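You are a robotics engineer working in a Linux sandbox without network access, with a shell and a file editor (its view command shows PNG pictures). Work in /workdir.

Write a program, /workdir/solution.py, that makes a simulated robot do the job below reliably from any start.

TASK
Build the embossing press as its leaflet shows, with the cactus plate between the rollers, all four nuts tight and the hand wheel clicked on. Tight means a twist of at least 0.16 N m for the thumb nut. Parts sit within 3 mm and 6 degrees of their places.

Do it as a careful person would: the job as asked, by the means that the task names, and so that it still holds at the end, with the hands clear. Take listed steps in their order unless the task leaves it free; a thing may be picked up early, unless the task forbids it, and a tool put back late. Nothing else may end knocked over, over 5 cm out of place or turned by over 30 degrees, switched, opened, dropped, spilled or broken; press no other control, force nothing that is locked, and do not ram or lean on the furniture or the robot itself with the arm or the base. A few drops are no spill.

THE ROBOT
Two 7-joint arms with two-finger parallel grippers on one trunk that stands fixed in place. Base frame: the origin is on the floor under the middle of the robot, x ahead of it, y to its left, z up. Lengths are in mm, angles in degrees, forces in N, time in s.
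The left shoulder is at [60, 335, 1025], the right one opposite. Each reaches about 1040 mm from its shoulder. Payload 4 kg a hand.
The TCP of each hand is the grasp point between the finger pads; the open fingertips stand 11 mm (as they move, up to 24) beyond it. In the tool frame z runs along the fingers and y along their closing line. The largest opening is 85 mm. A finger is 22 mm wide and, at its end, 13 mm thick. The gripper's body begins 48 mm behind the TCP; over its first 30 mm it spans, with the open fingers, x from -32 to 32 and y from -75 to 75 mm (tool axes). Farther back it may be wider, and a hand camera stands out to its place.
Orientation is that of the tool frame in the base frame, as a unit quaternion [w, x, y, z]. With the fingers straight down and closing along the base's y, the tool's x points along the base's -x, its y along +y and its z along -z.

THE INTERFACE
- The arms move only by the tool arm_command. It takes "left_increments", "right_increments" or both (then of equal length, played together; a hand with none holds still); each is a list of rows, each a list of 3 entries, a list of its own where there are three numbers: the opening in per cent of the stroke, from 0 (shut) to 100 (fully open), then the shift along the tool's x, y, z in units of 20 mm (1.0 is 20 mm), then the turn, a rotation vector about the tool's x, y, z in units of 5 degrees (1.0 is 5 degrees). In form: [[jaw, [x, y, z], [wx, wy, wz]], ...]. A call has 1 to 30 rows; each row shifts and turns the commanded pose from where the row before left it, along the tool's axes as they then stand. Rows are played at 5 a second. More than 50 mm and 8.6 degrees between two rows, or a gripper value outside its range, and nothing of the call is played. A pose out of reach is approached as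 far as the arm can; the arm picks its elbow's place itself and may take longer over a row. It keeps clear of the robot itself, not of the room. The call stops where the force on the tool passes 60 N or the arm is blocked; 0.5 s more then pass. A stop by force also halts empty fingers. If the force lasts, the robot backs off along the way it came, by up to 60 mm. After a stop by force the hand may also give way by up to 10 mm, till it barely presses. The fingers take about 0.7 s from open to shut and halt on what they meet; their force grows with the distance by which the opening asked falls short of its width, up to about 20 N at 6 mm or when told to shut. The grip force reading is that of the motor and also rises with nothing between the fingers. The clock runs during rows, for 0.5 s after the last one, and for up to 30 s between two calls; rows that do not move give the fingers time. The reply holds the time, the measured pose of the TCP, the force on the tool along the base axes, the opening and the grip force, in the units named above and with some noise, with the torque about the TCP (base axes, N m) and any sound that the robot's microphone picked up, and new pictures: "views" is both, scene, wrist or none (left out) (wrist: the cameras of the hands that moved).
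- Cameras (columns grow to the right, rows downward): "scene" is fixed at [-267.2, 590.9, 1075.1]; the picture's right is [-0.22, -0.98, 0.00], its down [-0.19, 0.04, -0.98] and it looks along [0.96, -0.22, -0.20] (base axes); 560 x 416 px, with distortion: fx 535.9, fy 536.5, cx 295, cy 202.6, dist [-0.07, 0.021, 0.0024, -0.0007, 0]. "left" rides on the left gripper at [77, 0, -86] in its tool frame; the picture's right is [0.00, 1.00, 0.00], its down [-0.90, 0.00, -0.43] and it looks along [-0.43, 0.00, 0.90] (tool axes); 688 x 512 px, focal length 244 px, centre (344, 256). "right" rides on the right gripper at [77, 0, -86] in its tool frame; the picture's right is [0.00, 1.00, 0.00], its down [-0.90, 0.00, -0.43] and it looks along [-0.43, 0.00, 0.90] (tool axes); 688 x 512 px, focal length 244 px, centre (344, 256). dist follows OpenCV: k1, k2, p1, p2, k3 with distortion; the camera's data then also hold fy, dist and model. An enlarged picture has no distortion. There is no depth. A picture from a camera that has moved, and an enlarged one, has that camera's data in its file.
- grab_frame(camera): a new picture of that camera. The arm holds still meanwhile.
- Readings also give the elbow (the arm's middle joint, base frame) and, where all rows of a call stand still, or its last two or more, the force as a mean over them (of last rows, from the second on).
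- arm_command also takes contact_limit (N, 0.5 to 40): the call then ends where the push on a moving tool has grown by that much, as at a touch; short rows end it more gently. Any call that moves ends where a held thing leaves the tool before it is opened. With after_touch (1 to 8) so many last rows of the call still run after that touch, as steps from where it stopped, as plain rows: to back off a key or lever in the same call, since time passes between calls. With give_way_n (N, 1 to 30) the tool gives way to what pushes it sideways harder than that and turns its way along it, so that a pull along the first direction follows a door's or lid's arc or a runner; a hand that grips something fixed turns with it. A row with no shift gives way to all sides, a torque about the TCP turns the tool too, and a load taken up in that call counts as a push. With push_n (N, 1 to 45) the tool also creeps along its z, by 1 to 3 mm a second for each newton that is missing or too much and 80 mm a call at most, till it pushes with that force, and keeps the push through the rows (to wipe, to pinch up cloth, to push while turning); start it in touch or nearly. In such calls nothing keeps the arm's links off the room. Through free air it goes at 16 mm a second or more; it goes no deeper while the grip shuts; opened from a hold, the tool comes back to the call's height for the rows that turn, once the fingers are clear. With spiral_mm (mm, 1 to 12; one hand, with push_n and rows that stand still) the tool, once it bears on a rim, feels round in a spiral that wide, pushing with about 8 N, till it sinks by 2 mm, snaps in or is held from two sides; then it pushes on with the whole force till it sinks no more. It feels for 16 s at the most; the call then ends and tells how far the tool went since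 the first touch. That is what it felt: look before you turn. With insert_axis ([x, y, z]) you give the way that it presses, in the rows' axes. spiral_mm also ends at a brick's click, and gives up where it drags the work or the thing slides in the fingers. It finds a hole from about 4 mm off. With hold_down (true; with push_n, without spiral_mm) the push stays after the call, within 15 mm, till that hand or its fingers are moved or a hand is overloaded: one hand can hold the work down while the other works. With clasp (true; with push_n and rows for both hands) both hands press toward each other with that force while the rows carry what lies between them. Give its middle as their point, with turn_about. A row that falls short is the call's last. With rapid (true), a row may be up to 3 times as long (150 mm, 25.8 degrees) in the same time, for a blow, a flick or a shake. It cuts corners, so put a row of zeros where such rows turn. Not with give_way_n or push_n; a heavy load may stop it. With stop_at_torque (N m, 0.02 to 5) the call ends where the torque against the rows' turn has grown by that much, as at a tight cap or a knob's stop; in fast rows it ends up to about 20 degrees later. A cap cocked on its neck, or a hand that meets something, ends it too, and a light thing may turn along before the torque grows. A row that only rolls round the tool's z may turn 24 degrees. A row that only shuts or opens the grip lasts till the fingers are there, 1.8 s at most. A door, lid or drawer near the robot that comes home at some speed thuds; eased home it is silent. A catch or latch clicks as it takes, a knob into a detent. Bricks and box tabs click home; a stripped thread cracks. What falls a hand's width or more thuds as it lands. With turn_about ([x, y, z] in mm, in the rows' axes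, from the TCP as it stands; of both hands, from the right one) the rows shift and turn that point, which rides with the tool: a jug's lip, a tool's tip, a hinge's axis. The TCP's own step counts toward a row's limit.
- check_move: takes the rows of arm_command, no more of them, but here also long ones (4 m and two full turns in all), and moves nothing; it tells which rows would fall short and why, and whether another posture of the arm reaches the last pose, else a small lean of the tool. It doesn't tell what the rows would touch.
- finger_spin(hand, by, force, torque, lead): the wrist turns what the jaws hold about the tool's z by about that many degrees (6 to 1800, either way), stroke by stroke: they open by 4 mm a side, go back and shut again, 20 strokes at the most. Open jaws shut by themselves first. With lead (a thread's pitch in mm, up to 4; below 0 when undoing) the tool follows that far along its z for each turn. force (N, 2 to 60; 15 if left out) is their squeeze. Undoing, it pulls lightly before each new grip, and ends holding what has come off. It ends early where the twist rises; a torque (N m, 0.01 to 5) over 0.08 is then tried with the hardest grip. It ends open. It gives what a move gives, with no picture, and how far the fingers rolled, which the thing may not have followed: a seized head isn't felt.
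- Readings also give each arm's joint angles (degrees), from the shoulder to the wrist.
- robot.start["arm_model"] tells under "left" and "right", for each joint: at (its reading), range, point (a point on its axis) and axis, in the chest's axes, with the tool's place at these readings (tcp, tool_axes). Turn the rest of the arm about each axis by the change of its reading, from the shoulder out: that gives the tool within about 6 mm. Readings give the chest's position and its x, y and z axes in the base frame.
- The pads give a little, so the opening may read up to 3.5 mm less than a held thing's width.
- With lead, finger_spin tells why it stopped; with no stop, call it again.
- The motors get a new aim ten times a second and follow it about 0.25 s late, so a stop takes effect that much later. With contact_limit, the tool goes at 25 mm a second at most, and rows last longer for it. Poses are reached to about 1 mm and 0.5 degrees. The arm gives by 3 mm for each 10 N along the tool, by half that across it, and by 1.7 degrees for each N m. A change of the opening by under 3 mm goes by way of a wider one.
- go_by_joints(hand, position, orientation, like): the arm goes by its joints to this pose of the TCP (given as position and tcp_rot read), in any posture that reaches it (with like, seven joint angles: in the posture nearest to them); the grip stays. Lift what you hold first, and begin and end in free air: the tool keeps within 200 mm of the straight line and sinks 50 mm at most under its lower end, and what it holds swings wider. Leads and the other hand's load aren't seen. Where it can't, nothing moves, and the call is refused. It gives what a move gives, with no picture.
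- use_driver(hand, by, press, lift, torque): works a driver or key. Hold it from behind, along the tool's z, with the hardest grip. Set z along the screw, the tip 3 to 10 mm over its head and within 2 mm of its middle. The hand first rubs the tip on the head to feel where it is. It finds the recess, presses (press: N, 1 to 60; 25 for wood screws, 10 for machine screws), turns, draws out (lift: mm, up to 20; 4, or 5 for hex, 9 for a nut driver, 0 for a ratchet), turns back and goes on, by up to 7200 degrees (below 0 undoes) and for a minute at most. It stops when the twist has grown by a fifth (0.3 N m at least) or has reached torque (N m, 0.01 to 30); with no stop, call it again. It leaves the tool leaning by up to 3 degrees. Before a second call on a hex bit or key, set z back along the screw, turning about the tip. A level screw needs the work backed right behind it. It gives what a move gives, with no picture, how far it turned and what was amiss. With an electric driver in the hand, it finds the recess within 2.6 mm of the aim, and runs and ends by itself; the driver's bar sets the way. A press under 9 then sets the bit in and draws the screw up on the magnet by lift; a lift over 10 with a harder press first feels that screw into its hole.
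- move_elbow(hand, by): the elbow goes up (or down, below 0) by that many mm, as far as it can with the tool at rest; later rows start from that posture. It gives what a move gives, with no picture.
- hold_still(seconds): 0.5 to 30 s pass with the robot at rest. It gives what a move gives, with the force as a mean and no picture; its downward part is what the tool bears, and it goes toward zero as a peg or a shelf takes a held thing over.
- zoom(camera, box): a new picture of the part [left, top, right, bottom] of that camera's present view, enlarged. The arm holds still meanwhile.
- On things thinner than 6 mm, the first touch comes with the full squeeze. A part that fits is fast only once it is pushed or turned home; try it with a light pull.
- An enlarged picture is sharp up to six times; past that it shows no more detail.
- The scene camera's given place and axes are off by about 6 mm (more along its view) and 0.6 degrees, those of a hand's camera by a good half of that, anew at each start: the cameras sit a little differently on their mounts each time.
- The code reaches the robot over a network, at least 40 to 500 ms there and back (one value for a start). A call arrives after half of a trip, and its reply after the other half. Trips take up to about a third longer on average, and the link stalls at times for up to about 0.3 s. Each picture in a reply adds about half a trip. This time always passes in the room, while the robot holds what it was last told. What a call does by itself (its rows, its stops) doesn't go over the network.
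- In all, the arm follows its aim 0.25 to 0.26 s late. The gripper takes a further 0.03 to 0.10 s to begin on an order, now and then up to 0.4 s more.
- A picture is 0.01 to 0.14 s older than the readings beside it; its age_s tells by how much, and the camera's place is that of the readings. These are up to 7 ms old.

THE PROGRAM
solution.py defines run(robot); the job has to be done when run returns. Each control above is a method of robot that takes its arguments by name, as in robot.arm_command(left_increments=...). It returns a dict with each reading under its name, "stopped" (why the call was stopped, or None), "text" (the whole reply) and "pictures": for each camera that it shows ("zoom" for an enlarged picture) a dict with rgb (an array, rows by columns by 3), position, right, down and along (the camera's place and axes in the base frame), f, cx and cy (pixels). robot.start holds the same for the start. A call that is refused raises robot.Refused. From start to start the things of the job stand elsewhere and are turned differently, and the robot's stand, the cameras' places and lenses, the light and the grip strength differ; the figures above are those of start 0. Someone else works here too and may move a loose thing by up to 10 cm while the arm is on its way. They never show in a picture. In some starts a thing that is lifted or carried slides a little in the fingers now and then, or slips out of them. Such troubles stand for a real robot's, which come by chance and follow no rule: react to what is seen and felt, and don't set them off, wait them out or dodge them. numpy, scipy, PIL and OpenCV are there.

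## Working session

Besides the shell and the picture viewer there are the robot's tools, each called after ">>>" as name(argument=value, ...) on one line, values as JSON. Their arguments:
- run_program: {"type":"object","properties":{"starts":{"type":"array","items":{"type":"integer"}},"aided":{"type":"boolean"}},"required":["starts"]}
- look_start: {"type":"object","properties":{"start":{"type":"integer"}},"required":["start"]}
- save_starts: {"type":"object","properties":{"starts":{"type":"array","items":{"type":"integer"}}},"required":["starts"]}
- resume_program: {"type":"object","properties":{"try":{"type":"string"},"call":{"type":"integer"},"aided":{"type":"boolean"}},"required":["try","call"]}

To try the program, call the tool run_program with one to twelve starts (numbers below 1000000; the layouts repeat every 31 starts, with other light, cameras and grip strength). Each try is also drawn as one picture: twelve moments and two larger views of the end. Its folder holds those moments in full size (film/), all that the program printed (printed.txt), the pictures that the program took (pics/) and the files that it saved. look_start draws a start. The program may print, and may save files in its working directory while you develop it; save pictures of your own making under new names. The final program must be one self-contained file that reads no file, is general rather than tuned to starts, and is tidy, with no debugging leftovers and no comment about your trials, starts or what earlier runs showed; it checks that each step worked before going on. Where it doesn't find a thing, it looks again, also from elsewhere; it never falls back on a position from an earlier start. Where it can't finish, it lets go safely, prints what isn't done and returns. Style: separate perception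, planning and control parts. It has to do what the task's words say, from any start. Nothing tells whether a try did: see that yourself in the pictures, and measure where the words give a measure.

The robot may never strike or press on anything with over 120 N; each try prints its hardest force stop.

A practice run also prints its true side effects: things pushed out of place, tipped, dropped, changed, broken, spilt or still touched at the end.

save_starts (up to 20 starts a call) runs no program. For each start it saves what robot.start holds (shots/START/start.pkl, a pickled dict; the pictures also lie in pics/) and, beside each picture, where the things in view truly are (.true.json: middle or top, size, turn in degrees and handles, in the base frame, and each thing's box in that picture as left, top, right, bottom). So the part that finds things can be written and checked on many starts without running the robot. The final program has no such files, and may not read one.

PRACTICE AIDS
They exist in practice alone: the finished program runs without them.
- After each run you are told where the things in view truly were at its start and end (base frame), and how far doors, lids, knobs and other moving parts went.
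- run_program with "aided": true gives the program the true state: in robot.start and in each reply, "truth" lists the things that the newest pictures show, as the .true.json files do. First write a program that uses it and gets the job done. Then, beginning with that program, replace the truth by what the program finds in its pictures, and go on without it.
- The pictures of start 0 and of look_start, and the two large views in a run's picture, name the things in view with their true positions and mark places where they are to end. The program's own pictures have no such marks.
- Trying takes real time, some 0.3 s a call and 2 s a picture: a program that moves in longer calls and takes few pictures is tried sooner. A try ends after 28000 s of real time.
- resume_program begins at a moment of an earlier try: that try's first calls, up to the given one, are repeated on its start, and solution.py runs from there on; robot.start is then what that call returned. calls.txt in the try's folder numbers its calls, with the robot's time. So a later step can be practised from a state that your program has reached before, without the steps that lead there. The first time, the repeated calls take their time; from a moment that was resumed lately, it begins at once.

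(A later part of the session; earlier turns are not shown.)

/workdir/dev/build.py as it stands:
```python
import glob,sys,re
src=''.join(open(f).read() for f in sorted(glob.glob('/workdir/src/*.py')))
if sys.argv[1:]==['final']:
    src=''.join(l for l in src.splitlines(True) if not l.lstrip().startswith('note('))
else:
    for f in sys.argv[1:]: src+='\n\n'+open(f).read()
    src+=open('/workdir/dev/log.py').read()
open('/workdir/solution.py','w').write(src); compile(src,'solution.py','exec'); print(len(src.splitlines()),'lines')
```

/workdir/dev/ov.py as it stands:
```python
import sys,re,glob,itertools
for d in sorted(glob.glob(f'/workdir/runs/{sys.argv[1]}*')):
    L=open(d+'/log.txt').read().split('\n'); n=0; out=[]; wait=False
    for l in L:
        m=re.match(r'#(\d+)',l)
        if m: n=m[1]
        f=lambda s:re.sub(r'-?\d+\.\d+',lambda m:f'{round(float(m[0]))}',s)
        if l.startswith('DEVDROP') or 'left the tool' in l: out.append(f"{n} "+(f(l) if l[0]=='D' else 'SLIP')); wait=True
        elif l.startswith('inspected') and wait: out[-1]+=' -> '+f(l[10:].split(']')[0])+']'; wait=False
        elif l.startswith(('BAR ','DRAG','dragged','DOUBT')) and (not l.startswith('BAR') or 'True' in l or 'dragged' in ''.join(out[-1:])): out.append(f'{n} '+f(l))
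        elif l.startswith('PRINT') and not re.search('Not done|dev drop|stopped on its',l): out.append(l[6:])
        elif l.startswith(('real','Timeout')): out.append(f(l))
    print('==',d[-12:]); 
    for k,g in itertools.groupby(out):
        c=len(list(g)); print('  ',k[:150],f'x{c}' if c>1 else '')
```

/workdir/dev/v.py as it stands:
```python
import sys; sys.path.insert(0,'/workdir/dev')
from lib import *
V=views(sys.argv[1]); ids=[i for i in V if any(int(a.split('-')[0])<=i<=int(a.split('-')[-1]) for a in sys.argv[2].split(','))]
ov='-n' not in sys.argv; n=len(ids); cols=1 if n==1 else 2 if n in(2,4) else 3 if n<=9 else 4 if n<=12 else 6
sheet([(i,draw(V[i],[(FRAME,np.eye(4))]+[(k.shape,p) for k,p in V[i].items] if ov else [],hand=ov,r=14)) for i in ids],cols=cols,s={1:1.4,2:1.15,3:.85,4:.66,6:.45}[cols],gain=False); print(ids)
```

```bash
cd /workdir && export OMP_NUM_THREADS=1 OPENBLAS_NUM_THREADS=1 && awk '/^#341 /{p=1} p&&/seed feed|^#[0-9]+ zoom|new feed/{print substr($0,1,90)}' runs/027_start149/log.txt | head -40; python3 dev/v.py 027_start149 343-362 -n
```

```text
#345 zoom {} t=None r1.2 c181  
#347 zoom {} t=None r1.2 c183  
   seed feed table [424. 508.] 0 0.54 None
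   seed feed table [424. 508.] 84 0.52 None
#349 zoom {} t=None r1.3 c191  
#351 zoom {} t=None r1.3 c193  
#353 zoom {} t=None r1.3 c198  
#355 zoom {} t=None r1.3 c201  
#357 zoom {} t=None r1.4 c201  
#359 zoom {} t=None r1.3 c202  
#361 zoom {} t=None r1.1 c203  
#363 zoom {} t=None r1.3 c204  
#365 zoom {} t=None r1.2 c207  
#367 zoom {} t=None r1.1 c207  
#369 zoom {} t=None r1.2 c208  
#371 zoom {} t=None r1.1 c208  
#373 zoom {} t=None r1.2 c208  
#375 zoom {} t=None r1.2 c211  
#377 zoom {} t=None r1.3 c212  
#379 zoom {} t=None r1.2 c212  
   seed feed table [620. 210.] 0 0.75 0.27
   seed feed table [585. 259.] 0 0.8 0.27
#381 zoom {} t=None r1.1 c215  
#383 zoom {} t=None r1.1 c215  
#385 zoom {} t=None r1.3 c217  
#387 zoom {} t=None r1.2 c218  
#389 zoom {} t=None r1.2 c221  
#391 zoom {} t=None r1.1 c221  
#393 zoom {} t=None r1.1 c222  
#395 zoom {} t=None r1.1 c224  
#397 zoom {} t=None r1.2 c225  
#399 zoom {} t=None r1.2 c229  
#401 zoom {} t=None r1.1 c231  
#403 zoom {} t=None r1.2 c235  
#405 zoom {} t=None r1.3 c240  
#407 zoom {} t=None r1.3 c245  
   seed feed table [579. 362.] 0 0.66 0.11
   seed feed table [579. 362.] 66 0.57 None
   seed feed table [579. 362.] 84 0.56 None
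#409 zoom {} t=None r1.0 c258  
[345, 347, 349, 351, 353, 355, 357, 359, 361]
```

View /workdir/view/a.png

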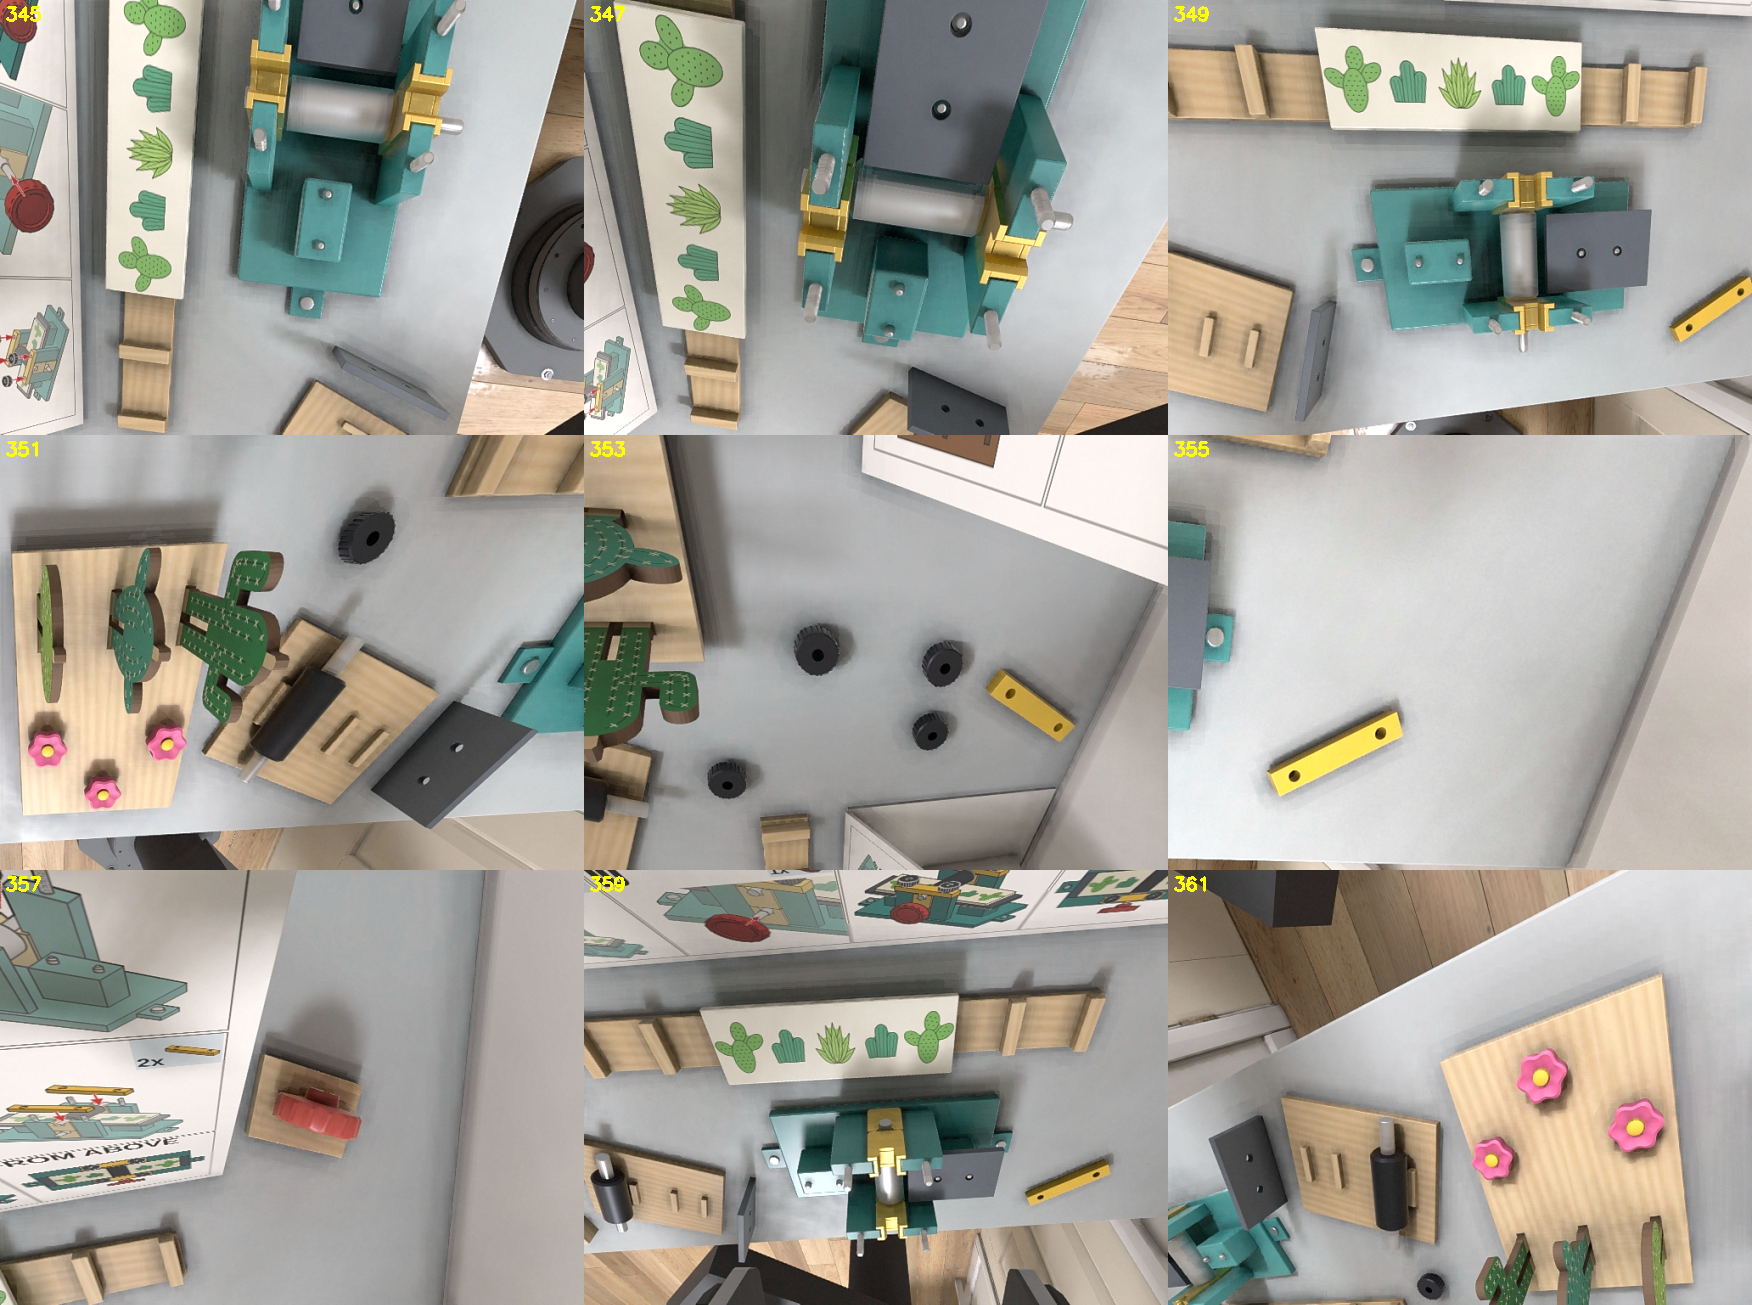

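```bash
cd /workdir && python3 dev/build.py && python3 -m pyflakes solution.py 2>/dev/null | grep -v "redefinition" | head
```

```text
2894 lines
```

>>> run_program(starts=[160,161,162,164,165,166,167,168,169,170,171,176])

```text
start 160: the program ran to its end; ended at 842 s after 369 calls; force stops 0; side effects: none; picture: runs/028_start160/film.png
truly, at the start (base frame, mm): brass bearing block middle [289.0, -633.0, 756.0], turned 51.0 degrees; brass bearing block middle [346.0, -788.0, 756.0], turned 116.0 degrees; brass bearing block middle [221.0, -571.0, 756.0], turned 6.0 degrees; brass bearing block middle [398.0, -582.0, 756.0], turned -173.0 degrees; steel roller middle [552.0, -287.0, 761.0], turned -138.0 degrees; black roller middle [608.0, -250.0, 761.0], turned -138.0 degrees; cactus embossing plate middle [525.0, -534.0, 759.0], turned -136.0 degrees; feed table middle [410.0, -362.0, 743.0], turned -129.0 degrees; yellow cap bar middle [190.0, -656.0, 745.0], turned -73.0 degrees; feed table middle [407.0, -764.0, 743.0], turned 136.0 degrees; yellow cap bar middle [555.0, -428.0, 745.0], turned -136.0 degrees; thumb nut middle [665.0, -360.0, 747.0], turned -47.0 degrees; thumb nut middle [700.0, -311.0, 747.0], turned -25.0 degrees; thumb nut middle [813.0, -390.0, 747.0], turned -41.0 degrees; thumb nut middle [758.0, -326.0, 747.0], turned 106.0 degrees; red hand wheel middle [323.0, -709.0, 771.0], turned -143.0 degrees
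truly, at the end (base frame, mm): brass bearing block middle [292.0, -634.0, 756.0], turned 134.0 degrees; brass bearing block middle [353.0, -611.0, 756.0], turned 134.0 degrees; brass bearing block middle [314.0, -546.0, 756.0], turned -17.0 degrees; brass bearing block middle [398.0, -582.0, 756.0], turned -173.0 degrees; steel roller middle [552.0, -287.0, 761.0], turned -138.0 degrees; black roller middle [608.0, -250.0, 761.0], turned -138.0 degrees; cactus embossing plate middle [525.0, -534.0, 759.0], turned -136.0 degrees; feed table middle [410.0, -362.0, 743.0], turned -129.0 degrees; yellow cap bar middle [190.0, -656.0, 745.0], turned -73.0 degrees; feed table middle [407.0, -764.0, 743.0], turned 136.0 degrees; yellow cap bar middle [555.0, -428.0, 745.0], turned -136.0 degrees; thumb nut middle [665.0, -360.0, 747.0], turned -47.0 degrees; thumb nut middle [700.0, -311.0, 747.0], turned -25.0 degrees; thumb nut middle [813.0, -390.0, 747.0], turned -41.0 degrees; thumb nut middle [758.0, -326.0, 747.0], turned 106.0 degrees; red hand wheel middle [323.0, -709.0, 771.0], turned -143.0 degrees

start 161: the program ran to its end; ended at 1692 s after 531 calls; force stops 0; side effects: none; picture: runs/028_start161/film.png
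truly, at the start (base frame, mm): brass bearing block middle [553.0, 293.0, 756.0], turned -137.0 degrees; brass bearing block middle [624.0, 230.0, 756.0], turned 172.0 degrees; brass bearing block middle [715.0, 216.0, 756.0], turned 147.0 degrees; brass bearing block middle [486.0, 390.0, 756.0], turned 159.0 degrees; steel roller middle [441.0, 516.0, 761.0], turned -39.0 degrees; black roller middle [395.0, 565.0, 761.0], turned -39.0 degrees; cactus embossing plate middle [637.0, 495.0, 759.0], turned -45.0 degrees; feed table middle [482.0, 851.0, 743.0], turned 67.0 degrees; yellow cap bar middle [860.0, 251.0, 745.0], turned 44.0 degrees; feed table middle [698.0, 330.0, 743.0], turned 106.0 degrees; yellow cap bar middle [579.0, 801.0, 745.0], turned -52.0 degrees; thumb nut middle [405.0, 714.0, 747.0], turned -64.0 degrees; thumb nut middle [453.0, 655.0, 747.0], turned 17.0 degrees; thumb nut middle [455.0, 750.0, 747.0], turned 22.0 degrees; thumb nut middle [507.0, 690.0, 747.0], turned -4.0 degrees; red hand wheel middle [820.0, 311.0, 771.0], turned -43.0 degrees
truly, at the end (base frame, mm): brass bearing block middle [584.0, 442.0, 766.0], turned 135.0 degrees; brass bearing block middle [527.0, 385.0, 766.0], turned 135.0 degrees; brass bearing block middle [527.0, 385.0, 799.0], turned 135.0 degrees; brass bearing block middle [584.0, 442.0, 799.0], turned 135.0 degrees; steel roller middle [550.0, 407.0, 777.0], turned -45.0 degrees; black roller middle [555.0, 414.0, 809.0], turned -45.0 degrees; cactus embossing plate middle [554.0, 414.0, 793.0], turned -46.0 degrees; feed table middle [515.0, 455.0, 787.0], turned -45.0 degrees; yellow cap bar middle [527.0, 386.0, 820.0], turned -45.0 degrees; feed table middle [597.0, 372.0, 787.0],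 turned 135.0 degrees; yellow cap bar middle [584.0, 442.0, 820.0], turned 135.0 degrees; thumb nut middle [604.0, 421.0, 832.0], turned -121.0 degrees; thumb nut middle [563.0, 462.0, 832.0], turned -22.0 degrees; thumb nut middle [547.0, 365.0, 832.0], turned -47.0 degrees; thumb nut middle [506.0, 406.0, 832.0], turned -57.0 degrees; red hand wheel middle [509.0, 366.0, 777.0], turned -45.0 degrees
The press is built.

start 162: the program ran to its end; ended at 2036 s after 620 calls; force stops 0; side effects: none; picture: runs/028_start162/film.png
truly, at the start (base frame, mm): brass bearing block middle [543.0, -159.0, 756.0], turned 73.0 degrees; brass bearing block middle [690.0, -468.0, 756.0], turned 17.0 degrees; brass bearing block middle [650.0, -296.0, 756.0], turned -180.0 degrees; brass bearing block middle [568.0, -293.0, 756.0], turned 23.0 degrees; steel roller middle [611.0, 28.0, 761.0], turned -92.0 degrees; black roller middle [623.0, 93.0, 761.0], turned -92.0 degrees; cactus embossing plate middle [734.0, -122.0, 759.0], turned -89.0 degrees; feed table middle [758.0, 122.0, 750.0], turned 5.0 degrees; yellow cap bar middle [575.0, -414.0, 745.0], turned 115.0 degrees; feed table middle [559.0, -405.0, 753.0], turned -146.0 degrees; yellow cap bar middle [926.0, 186.0, 745.0], turned -142.0 degrees; thumb nut middle [777.0, 216.0, 747.0], turned -8.0 degrees; thumb nut middle [710.0, 149.0, 747.0], turned 21.0 degrees; thumb nut middle [835.0, 183.0, 747.0], turned -15.0 degrees; thumb nut middle [866.0, 114.0, 747.0], turned -11.0 degrees; red hand wheel middle [716.0, -399.0, 771.0], turned -97.0 degrees
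truly, at the end (base frame, mm): brass bearing block middle [675.0, -150.0, 766.0], turned -90.0 degrees; brass bearing block middle [595.0, -150.0, 799.0], turned 90.0 degrees; brass bearing block middle [675.0, -150.0, 799.0], turned -90.0 degrees; brass bearing block middle [595.0, -150.0, 766.0], turned 90.0 degrees; steel roller middle [626.0, -150.0, 777.0], turned -90.0 degrees; black roller middle [635.0, -150.0, 809.0], turned -90.0 degrees; cactus embossing plate middle [636.0, -150.0, 793.0], turned -89.0 degrees; feed table middle [635.0, -92.0, 787.0], turned -90.0 degrees; yellow cap bar middle [675.0, -150.0, 820.0], turned -90.0 degrees; feed table middle [635.0, -208.0, 787.0], turned 90.0 degrees; yellow cap bar middle [595.0, -150.0, 820.0], turned -90.0 degrees; thumb nut middle [675.0, -179.0, 832.0], turned -69.0 degrees; thumb nut middle [675.0, -121.0, 832.0], turned 23.0 degrees; thumb nut middle [595.0, -121.0, 832.0], turned -97.0 degrees; thumb nut middle [595.0, -179.0, 832.0], turned -67.0 degrees; red hand wheel middle [569.0, -150.0, 777.0], turned -90.0 degrees
The press is built.

start 164: the program ran to its end; ended at 1658 s after 477 calls; force stops 0; side effects: none; picture: runs/028_start164/film.png
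truly, at the start (base frame, mm): brass bearing block middle [389.0, 502.0, 756.0], turned 14.0 degrees; brass bearing block middle [641.0, 315.0, 756.0], turned 5.0 degrees; brass bearing block middle [709.0, 329.0, 756.0], turned 10.0 degrees; brass bearing block middle [588.0, 270.0, 756.0], turned -58.0 degrees; steel roller middle [332.0, 561.0, 761.0], turned -41.0 degrees; black roller middle [288.0, 611.0, 761.0], turned -41.0 degrees; cactus embossing plate middle [597.0, 536.0, 759.0], turned -43.0 degrees; feed table middle [483.0, 846.0, 751.0], turned 154.0 degrees; yellow cap bar middle [690.0, 167.0, 745.0], turned -45.0 degrees; feed table middle [765.0, 220.0, 743.0], turned -138.0 degrees; yellow cap bar middle [375.0, 680.0, 745.0], turned 164.0 degrees; thumb nut middle [403.0, 756.0, 747.0], turned 48.0 degrees; thumb nut middle [443.0, 721.0, 747.0], turned 37.0 degrees; thumb nut middle [369.0, 815.0, 747.0], turned 61.0 degrees; thumb nut middle [498.0, 803.0, 747.0], turned -101.0 degrees; red hand wheel middle [805.0, 343.0, 771.0], turned -33.0 degrees
truly, at the end (base frame, mm): brass bearing block middle [549.0, 477.0, 766.0], turned -45.0 degrees; brass bearing block middle [549.0, 477.0, 799.0], turned -45.0 degrees; brass bearing block middle [492.0, 421.0, 799.0], turned -45.0 degrees; brass bearing block middle [492.0, 421.0, 766.0], turned -45.0 degrees; steel roller middle [514.0, 443.0, 777.0], turned -45.0 degrees; black roller middle [520.0, 449.0, 809.0], turned -45.0 degrees; cactus embossing plate middle [519.0, 449.0, 793.0], turned -45.0 degrees; feed table middle [561.0, 408.0, 787.0], turned 135.0 degrees; yellow cap bar middle [492.0, 421.0, 820.0], turned 135.0 degrees; feed table middle [479.0, 490.0, 787.0], turned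 -45.0 degrees; yellow cap bar middle [548.0, 478.0, 820.0], turned 135.0 degrees; thumb nut middle [569.0, 457.0, 832.0], turned -10.0 degrees; thumb nut middle [528.0, 498.0, 832.0], turned -22.0 degrees; thumb nut middle [471.0, 441.0, 832.0], turned -14.0 degrees; thumb nut middle [512.0, 400.0, 832.0], turned 141.0 degrees; red hand wheel middle [473.0, 402.0, 777.0], turned -45.0 degrees
The press is built.

start 165: the program ran to its end; ended at 1967 s after 478 calls; force stops 0; side effects: none; picture: runs/028_start165/film.png
truly, at the start (base frame, mm): brass bearing block middle [641.0, 203.0, 756.0], turned 148.0 degrees; brass bearing block middle [798.0, 188.0, 756.0], turned -76.0 degrees; brass bearing block middle [487.0, 361.0, 756.0], turned -81.0 degrees; brass bearing block middle [641.0, 418.0, 756.0], turned -34.0 degrees; steel roller middle [415.0, 563.0, 761.0], turned -16.0 degrees; black roller middle [355.0, 590.0, 761.0], turned -16.0 degrees; cactus embossing plate middle [624.0, 510.0, 759.0], turned 137.0 degrees; feed table middle [412.0, 760.0, 752.0], turned 55.0 degrees; yellow cap bar middle [561.0, 285.0, 745.0], turned 144.0 degrees; feed table middle [716.0, 226.0, 743.0], turned -137.0 degrees; yellow cap bar middle [524.0, 837.0, 745.0], turned -129.0 degrees; thumb nut middle [524.0, 774.0, 747.0], turned 46.0 degrees; thumb nut middle [446.0, 674.0, 747.0], turned -119.0 degrees; thumb nut middle [396.0, 783.0, 747.0], turned 68.0 degrees; thumb nut middle [473.0, 713.0, 747.0], turned 54.0 degrees; red hand wheel middle [808.0, 299.0, 771.0], turned -44.0 degrees
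truly, at the end (base frame, mm): brass bearing block middle [584.0, 442.0, 799.0], turned 135.0 degrees; brass bearing block middle [527.0, 386.0, 799.0], turned 135.0 degrees; brass bearing block middle [584.0, 442.0, 766.0], turned -45.0 degrees; brass bearing block middle [527.0, 385.0, 766.0], turned -45.0 degrees; steel roller middle [549.0, 408.0, 777.0], turned -45.0 degrees; black roller middle [555.0, 414.0, 809.0], turned -45.0 degrees; cactus embossing plate middle [556.0, 414.0, 793.0], turned -45.0 degrees; feed table middle [514.0, 455.0, 787.0], turned -45.0 degrees; yellow cap bar middle [583.0, 442.0, 820.0], turned 135.0 degrees; feed table middle [596.0, 373.0, 787.0], turned 135.0 degrees; yellow cap bar middle [528.0, 385.0, 820.0], turned 135.0 degrees; thumb nut middle [547.0, 365.0, 832.0], turned -89.0 degrees; thumb nut middle [563.0, 462.0, 832.0], turned -165.0 degrees; thumb nut middle [506.0, 406.0, 832.0], turned 5.0 degrees; thumb nut middle [604.0, 421.0, 832.0], turned 1.0 degrees; red hand wheel middle [508.0, 367.0, 777.0], turned -45.0 degrees
The press is built.

start 166: the program ran to its end; ended at 1730 s after 516 calls; force stops 0; side effects: none; picture: runs/028_start166/film.png
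truly, at the start (base frame, mm): brass bearing block middle [564.0, 299.0, 756.0], turned 95.0 degrees; brass bearing block middle [624.0, 213.0, 756.0], turned -88.0 degrees; brass bearing block middle [759.0, 189.0, 756.0], turned 28.0 degrees; brass bearing block middle [684.0, 204.0, 756.0], turned -153.0 degrees; steel roller middle [431.0, 485.0, 761.0], turned -56.0 degrees; black roller middle [402.0, 545.0, 761.0], turned -56.0 degrees; cactus embossing plate middle [653.0, 454.0, 759.0], turned -49.0 degrees; feed table middle [525.0, 744.0, 743.0], turned -14.0 degrees; yellow cap bar middle [926.0, 278.0, 745.0], turned 137.0 degrees; feed table middle [755.0, 337.0, 759.0], turned -49.0 degrees; yellow cap bar middle [542.0, 800.0, 745.0], turned -20.0 degrees; thumb nut middle [430.0, 715.0, 747.0], turned 51.0 degrees; thumb nut middle [472.0, 628.0, 747.0], turned 38.0 degrees; thumb nut middle [476.0, 763.0, 747.0], turned 39.0 degrees; thumb nut middle [484.0, 694.0, 747.0], turned 30.0 degrees; red hand wheel middle [835.0, 211.0, 771.0], turned -47.0 degrees
truly, at the end (base frame, mm): brass bearing block middle [619.0, 407.0, 766.0], turned 135.0 degrees; brass bearing block middle [562.0, 350.0, 766.0], turned -45.0 degrees; brass bearing block middle [562.0, 350.0, 799.0], turned -45.0 degrees; brass bearing block middle [619.0, 407.0, 799.0], turned 135.0 degrees; steel roller middle [585.0, 372.0, 777.0], turned -45.0 degrees; black roller middle [590.0, 378.0, 809.0], turned -45.0 degrees; cactus embossing plate middle [592.0, 379.0, 793.0], turned -46.0 degrees; feed table middle [632.0, 337.0, 787.0], turned 135.0 degrees; yellow cap bar middle [562.0, 351.0, 820.0], turned 134.0 degrees; feed table middle [549.0, 420.0, 787.0], turned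 -45.0 degrees; yellow cap bar middle [618.0, 406.0, 820.0], turned 135.0 degrees; thumb nut middle [639.0, 386.0, 832.0], turned -40.0 degrees; thumb nut middle [598.0, 427.0, 832.0], turned -7.0 degrees; thumb nut middle [583.0, 329.0, 832.0], turned 9.0 degrees; thumb nut middle [542.0, 370.0, 832.0], turned -48.0 degrees; red hand wheel middle [544.0, 331.0, 777.0], turned -45.0 degrees
The press is built.

start 167: the program ran to its end; ended at 1978 s after 617 calls; force stops 0; side effects: none; picture: runs/028_start167/film.png
truly, at the start (base frame, mm): brass bearing block middle [570.0, 223.0, 756.0], turned 10.0 degrees; brass bearing block middle [507.0, 293.0, 756.0], turned -176.0 degrees; brass bearing block middle [855.0, 307.0, 756.0], turned 124.0 degrees; brass bearing block middle [698.0, 73.0, 756.0], turned -18.0 degrees; steel roller middle [381.0, 508.0, 761.0], turned -51.0 degrees; black roller middle [347.0, 565.0, 761.0], turned -51.0 degrees; cactus embossing plate middle [586.0, 469.0, 759.0], turned -41.0 degrees; feed table middle [502.0, 777.0, 750.0], turned 28.0 degrees; yellow cap bar middle [779.0, 287.0, 745.0], turned -61.0 degrees; feed table middle [786.0, 170.0, 743.0], turned 95.0 degrees; yellow cap bar middle [395.0, 403.0, 745.0], turned -105.0 degrees; thumb nut middle [394.0, 705.0, 747.0], turned 51.0 degrees; thumb nut middle [447.0, 653.0, 747.0], turned 58.0 degrees; thumb nut middle [476.0, 805.0, 747.0], turned -2.0 degrees; thumb nut middle [487.0, 685.0, 747.0], turned 33.0 degrees; red hand wheel middle [646.0, 259.0, 771.0], turned -25.0 degrees
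truly, at the end (base frame, mm): brass bearing block middle [549.0, 406.0, 766.0], turned -45.0 degrees; brass bearing block middle [492.0, 350.0, 766.0], turned -45.0 degrees; brass bearing block middle [492.0, 350.0, 799.0], turned 135.0 degrees; brass bearing block middle [549.0, 407.0, 799.0], turned -45.0 degrees; steel roller middle [514.0, 372.0, 777.0], turned -45.0 degrees; black roller middle [519.0, 378.0, 809.0], turned -45.0 degrees; cactus embossing plate middle [520.0, 377.0, 793.0], turned -45.0 degrees; feed table middle [560.0, 337.0, 787.0], turned -45.0 degrees; yellow cap bar middle [491.0, 349.0, 820.0], turned -45.0 degrees; feed table middle [479.0, 419.0, 787.0], turned -45.0 degrees; yellow cap bar middle [548.0, 406.0, 820.0], turned -45.0 degrees; thumb nut middle [569.0, 386.0, 832.0], turned -24.0 degrees; thumb nut middle [528.0, 427.0, 832.0], turned 11.0 degrees; thumb nut middle [471.0, 370.0, 832.0], turned -4.0 degrees; thumb nut middle [512.0, 329.0, 832.0], turned -114.0 degrees; red hand wheel middle [473.0, 331.0, 777.0], turned -45.0 degrees
The press is built.

start 168: the program ran to its end; ended at 11 s after 2 calls; force stops 0; side effects: none; picture: runs/028_start168/film.png
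truly, at the start (base frame, mm): brass bearing block middle [362.0, -602.0, 756.0], turned -152.0 degrees; brass bearing block middle [269.0, -749.0, 756.0], turned -167.0 degrees; brass bearing block middle [328.0, -472.0, 756.0], turned -59.0 degrees; brass bearing block middle [271.0, -558.0, 756.0], turned 147.0 degrees; steel roller middle [584.0, -268.0, 761.0], turned -133.0 degrees; black roller middle [636.0, -226.0, 761.0], turned -133.0 degrees; cactus embossing plate middle [531.0, -519.0, 759.0], turned -133.0 degrees; feed table middle [667.0, -350.0, 758.0], turned 63.0 degrees; yellow cap bar middle [228.0, -528.0, 745.0], turned -145.0 degrees; feed table middle [247.0, -652.0, 743.0], turned -152.0 degrees; yellow cap bar middle [857.0, -424.0, 745.0], turned 70.0 degrees; thumb nut middle [761.0, -309.0, 747.0], turned -72.0 degrees; thumb nut middle [801.0, -361.0, 747.0], turned -51.0 degrees; thumb nut middle [572.0, -394.0, 747.0], turned -48.0 degrees; red hand wheel middle [345.0, -728.0, 771.0], turned -128.0 degrees; pink blossom middle [689.0, -114.0, 769.0], turned -45.0 degrees
truly, at the end (base frame, mm): brass bearing block middle [362.0, -602.0, 756.0], turned -152.0 degrees; brass bearing block middle [269.0, -749.0, 756.0], turned -167.0 degrees; brass bearing block middle [328.0, -472.0, 756.0], turned -59.0 degrees; brass bearing block middle [271.0, -558.0, 756.0], turned 147.0 degrees; steel roller middle [584.0, -268.0, 761.0], turned -133.0 degrees; black roller middle [636.0, -226.0, 761.0], turned -133.0 degrees; cactus embossing plate middle [531.0, -519.0, 759.0], turned -133.0 degrees; feed table middle [667.0, -350.0, 758.0], turned 63.0 degrees; yellow cap bar middle [228.0, -528.0, 745.0], turned -145.0 degrees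; feed table middle [247.0, -652.0, 743.0], turned -152.0 degrees; yellow cap bar middle [857.0, -424.0, 745.0], turned 70.0 degrees; thumb nut middle [761.0, -309.0, 747.0], turned -72.0 degrees; thumb nut middle [801.0, -361.0, 747.0], turned -51.0 degrees; thumb nut middle [572.0, -394.0, 747.0], turned -48.0 degrees; red hand wheel middle [345.0, -728.0, 771.0], turned -128.0 degrees; plate rest middle [531.0, -519.0, 748.0], turned -133.0 degrees

start 169: the program ran to its end; ended at 1792 s after 538 calls; force stops 0; side effects: none; picture: runs/028_start169/film.png
truly, at the start (base frame, mm): brass bearing block middle [675.0, 203.0, 756.0], turned 61.0 degrees; brass bearing block middle [543.0, 290.0, 756.0], turned 64.0 degrees; brass bearing block middle [487.0, 348.0, 756.0], turned 171.0 degrees; brass bearing block middle [835.0, 143.0, 756.0], turned 57.0 degrees; steel roller middle [408.0, 476.0, 761.0], turned -64.0 degrees; black roller middle [388.0, 539.0, 761.0], turned -64.0 degrees; cactus embossing plate middle [652.0, 466.0, 759.0], turned -44.0 degrees; feed table middle [551.0, 798.0, 753.0], turned -131.0 degrees; yellow cap bar middle [733.0, 229.0, 745.0], turned 133.0 degrees; feed table middle [685.0, 309.0, 750.0], turned 55.0 degrees; yellow cap bar middle [547.0, 816.0, 745.0], turned -91.0 degrees; thumb nut middle [439.0, 642.0, 747.0], turned 32.0 degrees; thumb nut middle [499.0, 627.0, 747.0], turned 70.0 degrees; thumb nut middle [440.0, 751.0, 747.0], turned 41.0 degrees; thumb nut middle [560.0, 714.0, 747.0], turned 64.0 degrees; red hand wheel middle [895.0, 285.0, 771.0], turned -39.0 degrees
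truly, at the end (base frame, mm): brass bearing block middle [619.0, 407.0, 799.0], turned -45.0 degrees; brass bearing block middle [562.0, 350.0, 766.0], turned -45.0 degrees; brass bearing block middle [619.0, 406.0, 766.0], turned 135.0 degrees; brass bearing block middle [562.0, 350.0, 799.0], turned 135.0 degrees; steel roller middle [584.0, 371.0, 777.0], turned -45.0 degrees; black roller middle [590.0, 379.0, 809.0], turned -45.0 degrees; cactus embossing plate middle [590.0, 378.0, 793.0], turned -45.0 degrees; feed table middle [631.0, 337.0, 787.0], turned -43.0 degrees; yellow cap bar middle [618.0, 406.0, 820.0], turned 135.0 degrees; feed table middle [549.0, 419.0, 787.0], turned 135.0 degrees; yellow cap bar middle [563.0, 350.0, 820.0], turned -45.0 degrees; thumb nut middle [598.0, 427.0, 832.0], turned 16.0 degrees; thumb nut middle [639.0, 386.0, 832.0], turned 61.0 degrees; thumb nut middle [542.0, 370.0, 832.0], turned -28.0 degrees; thumb nut middle [560.0, 714.0, 747.0], turned 64.0 degrees; red hand wheel middle [895.0, 285.0, 771.0], turned -39.0 degrees

start 170: the program ran to its end; ended at 1163 s after 427 calls; force stops 0; side effects: none; picture: runs/028_start170/film.png
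truly, at the start (base frame, mm): brass bearing block middle [544.0, 445.0, 756.0], turned -50.0 degrees; brass bearing block middle [733.0, 219.0, 756.0], turned -58.0 degrees; brass bearing block middle [664.0, 218.0, 756.0], turned 155.0 degrees; brass bearing block middle [683.0, 95.0, 756.0], turned -72.0 degrees; steel roller middle [344.0, 475.0, 761.0], turned -39.0 degrees; black roller middle [299.0, 524.0, 761.0], turned -39.0 degrees; cactus embossing plate middle [601.0, 459.0, 759.0], turned -45.0 degrees; feed table middle [442.0, 718.0, 757.0], turned -162.0 degrees; yellow cap bar middle [470.0, 303.0, 745.0], turned -70.0 degrees; feed table middle [476.0, 286.0, 753.0], turned -55.0 degrees; yellow cap bar middle [407.0, 575.0, 745.0], turned 146.0 degrees; thumb nut middle [515.0, 755.0, 747.0], turned 27.0 degrees; thumb nut middle [421.0, 648.0, 747.0], turned 49.0 degrees; thumb nut middle [403.0, 748.0, 747.0], turned 36.0 degrees; red hand wheel middle [820.0, 252.0, 771.0], turned -35.0 degrees; pegged tall cactus half middle [292.0, 670.0, 806.0], turned 45.0 degrees
truly, at the end (base frame, mm): brass bearing block middle [620.0, 236.0, 756.0], turned 135.0 degrees; brass bearing block middle [733.0, 219.0, 756.0], turned -58.0 degrees; brass bearing block middle [549.0, 406.0, 766.0], turned 135.0 degrees; brass bearing block middle [683.0, 95.0, 756.0], turned -72.0 degrees; steel roller middle [344.0, 475.0, 761.0], turned -39.0 degrees; black roller middle [299.0, 524.0, 761.0], turned -39.0 degrees; cactus embossing plate middle [601.0, 459.0, 759.0], turned -45.0 degrees; feed table middle [442.0, 718.0, 757.0], turned -162.0 degrees; yellow cap bar middle [470.0, 303.0, 745.0], turned -70.0 degrees; feed table middle [476.0, 286.0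, 753.0], turned -55.0 degrees; yellow cap bar middle [407.0, 575.0, 745.0], turned 146.0 degrees; thumb nut middle [515.0, 755.0, 747.0], turned 27.0 degrees; thumb nut middle [421.0, 648.0, 747.0], turned 49.0 degrees; thumb nut middle [403.0, 748.0, 747.0], turned 36.0 degrees; red hand wheel middle [820.0, 252.0, 771.0], turned -35.0 degrees; door middle [334.0, -405.0, 999.0], turned to 0.0 degrees (shut 0.0, open 100.0)
truly, parts that move: door turns from 0 (shut) to 100 (open) degrees: 0 at the start, 0 to 0 on the way, 0 at the end

start 171: the program ran to its end; ended at 1789 s after 477 calls; force stops 0; side effects: none; picture: runs/028_start171/film.png
truly, at the start (base frame, mm): brass bearing block middle [614.0, 286.0, 756.0], turned -122.0 degrees; brass bearing block middle [555.0, 291.0, 756.0], turned 130.0 degrees; brass bearing block middle [379.0, 406.0, 756.0], turned 57.0 degrees; brass bearing block middle [492.0, 301.0, 756.0], turned -14.0 degrees; steel roller middle [350.0, 491.0, 761.0], turned -38.0 degrees; black roller middle [304.0, 539.0, 761.0], turned -38.0 degrees; cactus embossing plate middle [550.0, 512.0, 759.0], turned -43.0 degrees; feed table middle [392.0, 630.0, 756.0], turned 147.0 degrees; yellow cap bar middle [787.0, 261.0, 745.0], turned 93.0 degrees; feed table middle [743.0, 179.0, 743.0], turned 129.0 degrees; yellow cap bar middle [388.0, 577.0, 745.0], turned -34.0 degrees; thumb nut middle [319.0, 669.0, 747.0], turned 54.0 degrees; thumb nut middle [379.0, 705.0, 747.0], turned 59.0 degrees; thumb nut middle [483.0, 803.0, 747.0], turned 52.0 degrees; thumb nut middle [447.0, 745.0, 747.0], turned 24.0 degrees; red hand wheel middle [672.0, 250.0, 771.0], turned -39.0 degrees
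truly, at the end (base frame, mm): brass bearing block middle [456.0, 385.0, 799.0], turned 135.0 degrees; brass bearing block middle [513.0, 442.0, 799.0], turned 135.0 degrees; brass bearing block middle [513.0, 442.0, 766.0], turned -45.0 degrees; brass bearing block middle [456.0, 385.0, 766.0], turned -45.0 degrees; steel roller middle [478.0, 407.0, 777.0], turned -45.0 degrees; black roller middle [485.0, 414.0, 809.0], turned -45.0 degrees; cactus embossing plate middle [484.0, 414.0, 793.0], turned -45.0 degrees; feed table middle [525.0, 372.0, 787.0], turned 135.0 degrees; yellow cap bar middle [456.0, 386.0, 820.0], turned -46.0 degrees; feed table middle [444.0, 455.0, 787.0], turned 135.0 degrees; yellow cap bar middle [513.0, 442.0, 820.0], turned -45.0 degrees; thumb nut middle [492.0, 462.0, 832.0], turned 37.0 degrees; thumb nut middle [533.0, 421.0, 832.0], turned -1.0 degrees; thumb nut middle [477.0, 365.0, 832.0], turned -107.0 degrees; thumb nut middle [436.0, 406.0, 832.0], turned -107.0 degrees; red hand wheel middle [437.0, 367.0, 777.0], turned -45.0 degrees
The press is built.

start 176: the program ran to its end; ended at 2406 s after 569 calls; force stops 0; side effects: none; picture: runs/028_start176/film.png
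truly, at the start (base frame, mm): brass bearing block middle [923.0, 384.0, 756.0], turned 88.0 degrees; brass bearing block middle [618.0, 281.0, 756.0], turned 49.0 degrees; brass bearing block middle [941.0, 321.0, 756.0], turned -161.0 degrees; brass bearing block middle [698.0, 209.0, 756.0], turned 155.0 degrees; steel roller middle [419.0, 544.0, 761.0], turned -62.0 degrees; black roller middle [396.0, 607.0, 761.0], turned -62.0 degrees; cactus embossing plate middle [637.0, 495.0, 759.0], turned -45.0 degrees; feed table middle [462.0, 791.0, 757.0], turned 31.0 degrees; yellow cap bar middle [567.0, 270.0, 745.0], turned -45.0 degrees; feed table middle [694.0, 353.0, 743.0], turned 44.0 degrees; yellow cap bar middle [559.0, 798.0, 745.0], turned -154.0 degrees; thumb nut middle [400.0, 741.0, 747.0], turned 39.0 degrees; thumb nut middle [446.0, 691.0, 747.0], turned 73.0 degrees; thumb nut middle [497.0, 724.0, 747.0], turned 48.0 degrees; red hand wheel middle [789.0, 270.0, 771.0], turned -53.0 degrees; roller cradle middle [412.0, 577.0, 747.0], turned -62.0 degrees
truly, at the end (base frame, mm): brass bearing block middle [527.0, 385.0, 799.0], turned 135.0 degrees; brass bearing block middle [584.0, 442.0, 766.0], turned -45.0 degrees; brass bearing block middle [584.0, 442.0, 799.0], turned 135.0 degrees; brass bearing block middle [527.0, 385.0, 766.0], turned 135.0 degrees; steel roller middle [549.0, 407.0, 777.0], turned -45.0 degrees; black roller middle [556.0, 414.0, 809.0], turned -45.0 degrees; cactus embossing plate middle [555.0, 415.0, 793.0], turned -45.0 degrees; feed table middle [596.0, 373.0, 787.0], turned -45.0 degrees; yellow cap bar middle [583.0, 441.0, 820.0], turned -45.0 degrees; feed table middle [514.0, 454.0, 787.0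], turned 135.0 degrees; yellow cap bar middle [527.0, 386.0, 820.0], turned 135.0 degrees; thumb nut middle [604.0, 421.0, 832.0], turned -12.0 degrees; thumb nut middle [563.0, 462.0, 832.0], turned 13.0 degrees; thumb nut middle [547.0, 365.0, 832.0], turned -47.0 degrees; thumb nut middle [506.0, 406.0, 832.0], turned -73.0 degrees; red hand wheel middle [508.0, 367.0, 777.0], turned -45.0 degrees
truly, parts that move: door turns from 0 (shut) to 100 (open) degrees: 0 at the start, 0 to 0 on the way, 0 at the end
The press is built.
```

```bash
cd /workdir; export OMP_NUM_THREADS=1 OPENBLAS_NUM_THREADS=1 && python3 dev/ov.py 028 | cut -c1-140; tail -20 runs/028_start168/log.txt | cut -c1-200 | grep -v "Not done"; head -8 runs/028_start168/log.txt | cut -c1-250
```

```text
== 028_start160
   lower back block: the bearing block doesn't sit in the hand as it should 
   lower back block: the bearing block is no longer where it was 
   lower back block: the bearing block met something before its seat 
   lower back block: the bearing block doesn't sit in the hand as it should x4
   lower back block: the bearing block is no longer where it was x2
   lower back block: the bearing block doesn't sit in the hand as it should 
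   lower back block: the fingers met something on their way to the bearing block 
   lower back block: the bearing block doesn't sit in the hand as it should 
   lower back block: the bearing block met something before its seat 
   lower back block: the bearing block is no longer where it was 
   lower back block: the bearing block doesn't sit in the hand as it should x3
   lower back block: the bearing block is no longer where it was 
   lower back block: the bearing block doesn't sit in the hand as it should x2
   real 1463 cpu 229 
== 028_start161
   The press is built. 
   real 2302 cpu 191 
== 028_start162
   259 SLIP 
   black roller: the black roller didn't come up -> [-242 -13 21 178 0 0] 
   The press is built. 
   real 2647 cpu 268 
== 028_start164
   The press is built. 
   real 2207 cpu 169 
== 028_start165
   The press is built. 
   real 2620 cpu 181 
== 028_start166
   cactus plate: the fingers didn't close on the cactus plate 
   cactus plate: the cactus plate has left the hand 
   The press is built. 
   real 2513 cpu 244 
== 028_start167
   lower front block: the bearing block doesn't sit in the hand as it should 
   The press is built. 
   real 2619 cpu 252 
== 028_start168
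   the right camera gets no clear view of the frame 
   real 22 cpu 11 
== 028_start169
   81 SLIP 
   steel roller: the steel roller didn't come up -> [-193 -50 21 -18 0 0] 
   left feed table: the feed table has left the hand 
   cactus plate: the fingers didn't close on the cactus plate 
   300 SLIP 
   cactus plate: the fingers didn't close on the cactus plate -> [-28 101 19 -9 -1 0] 
   313 SLIP 
   cactus plate: the fingers didn't close on the cactus plate -> [-26 115 19 -10 0 1] 
   the left arm finds no way to its rest 
   thumb nut 4: no camera can be brought near the thumb nut 
   the left arm finds no way to its rest 
   thumb nut 4: no camera can be brought near the thumb nut 
   the left arm finds no way to its rest 
   thumb nut 4: no camera can be brought near the thumb nut 
   the left arm finds no way to its rest 
   thumb nut 4: no camera can be brought near the thumb nut 
   the left arm finds no way to its rest 
   thumb nut 4: no camera can be brought near the thumb nut 
   the left arm finds no way to its rest 
   thumb nut 4: no camera can be brought near the thumb nut 
   the left arm finds no way to its rest 
   thumb nut 4: no camera can be brought near the thumb nut 
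   the left arm finds no way to its rest 
   thumb nut 4: no camera can be brought near the thumb nut 
   the left arm finds no way to its rest 
   thumb nut 4: no camera can be brought near the thumb nut 
   the left arm finds no way to its rest 
   thumb nut 4: no camera can be brought near the thumb nut 
   the left arm finds no way to its rest 
   thumb nut 4: no camera can be brought near the thumb nut 
   the left arm finds no way to its rest 
   thumb nut 4: no camera can be brought near the thumb nut 
   the left arm finds no way to its rest 
   thumb nut 4: no camera can be brought near the thumb nut 
   the left arm finds no way to its rest 
   thumb nut 4: no camera can be brought near the thumb nut 
   the left arm finds no way to its rest 
   thumb nut 4: no camera can be brought near the thumb nut 
   the left arm finds no way to its rest 
   thumb nut 4: no camera can be brought near the thumb nut 
   the left arm finds no way to its rest 
   thumb nut 4: no camera can be brought near the thumb nut 
   the left arm finds no way to its rest 
   thumb nut 4: no camera can be brought near the thumb nut 
   the left arm finds no way to its rest 
   thumb nut 4: no camera can be brought near the thumb nut 
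   the left arm finds no way to its rest 
   thumb nut 4: no camera can be brought near the thumb nut 
   the left arm finds no way to its rest 
   real 2578 cpu 376 
== 028_start170
   real 1974 cpu 535 
== 028_start171
   The press is built. 
   real 2352 cpu 182 
== 028_start176
   upper back block: the fingers didn't close on the bearing block 
   176 DRAG bearing block left [271 235 57 158 -21 139] [ 42 -42   0.  ] 
   182 dragged [ 44  -42  0] [-1  0  4.  ] 
   The press is built. 
   real 3006 cpu 278 
route [66.0 -55.0 155.8 124.8 -12.6 -170.1]
route [82.1 -37.8 152.3 145.2 -15.5 -173.1]
PRINT the right camera gets no clear view of the frame
real 21.60548973083496 cpu 11.383434333
route [-592.5 -800.3 345.0 174.7 0.0 180.0]
#1 go_by_joints {'hand': 'left'} t=7.0 r2.7 c4 [506.7, 312.0, 1087.5] F[0.2, -0.4, 0.1] T[0.04, -0.02, 0.02] gap 85.1 j7 67.8 j6 84.8 
#2 go_by_joints {'hand': 'left'} t=11.3 r4.0 c4 [299.0, 535.1, 1084.3] F[0.3, -0.4, -0.3] T[0.0, -0.04, 0.02] gap 85.1 j7 1.2 j6 80.8 
route [-3.6 -68.2 207.0 87.0 -5.6 180.0]
route [-3.7 -23.7 216.6 86.9 6.4 179.4]
route [-23.8 -104.4 189.8 88.6 -16.1 174.3]
route [-3.7 -109.8 188.2 86.8 -17.5 -179.3]
route [-39.5 -89.4 194.8 89.1 -11.9 169.7]
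```

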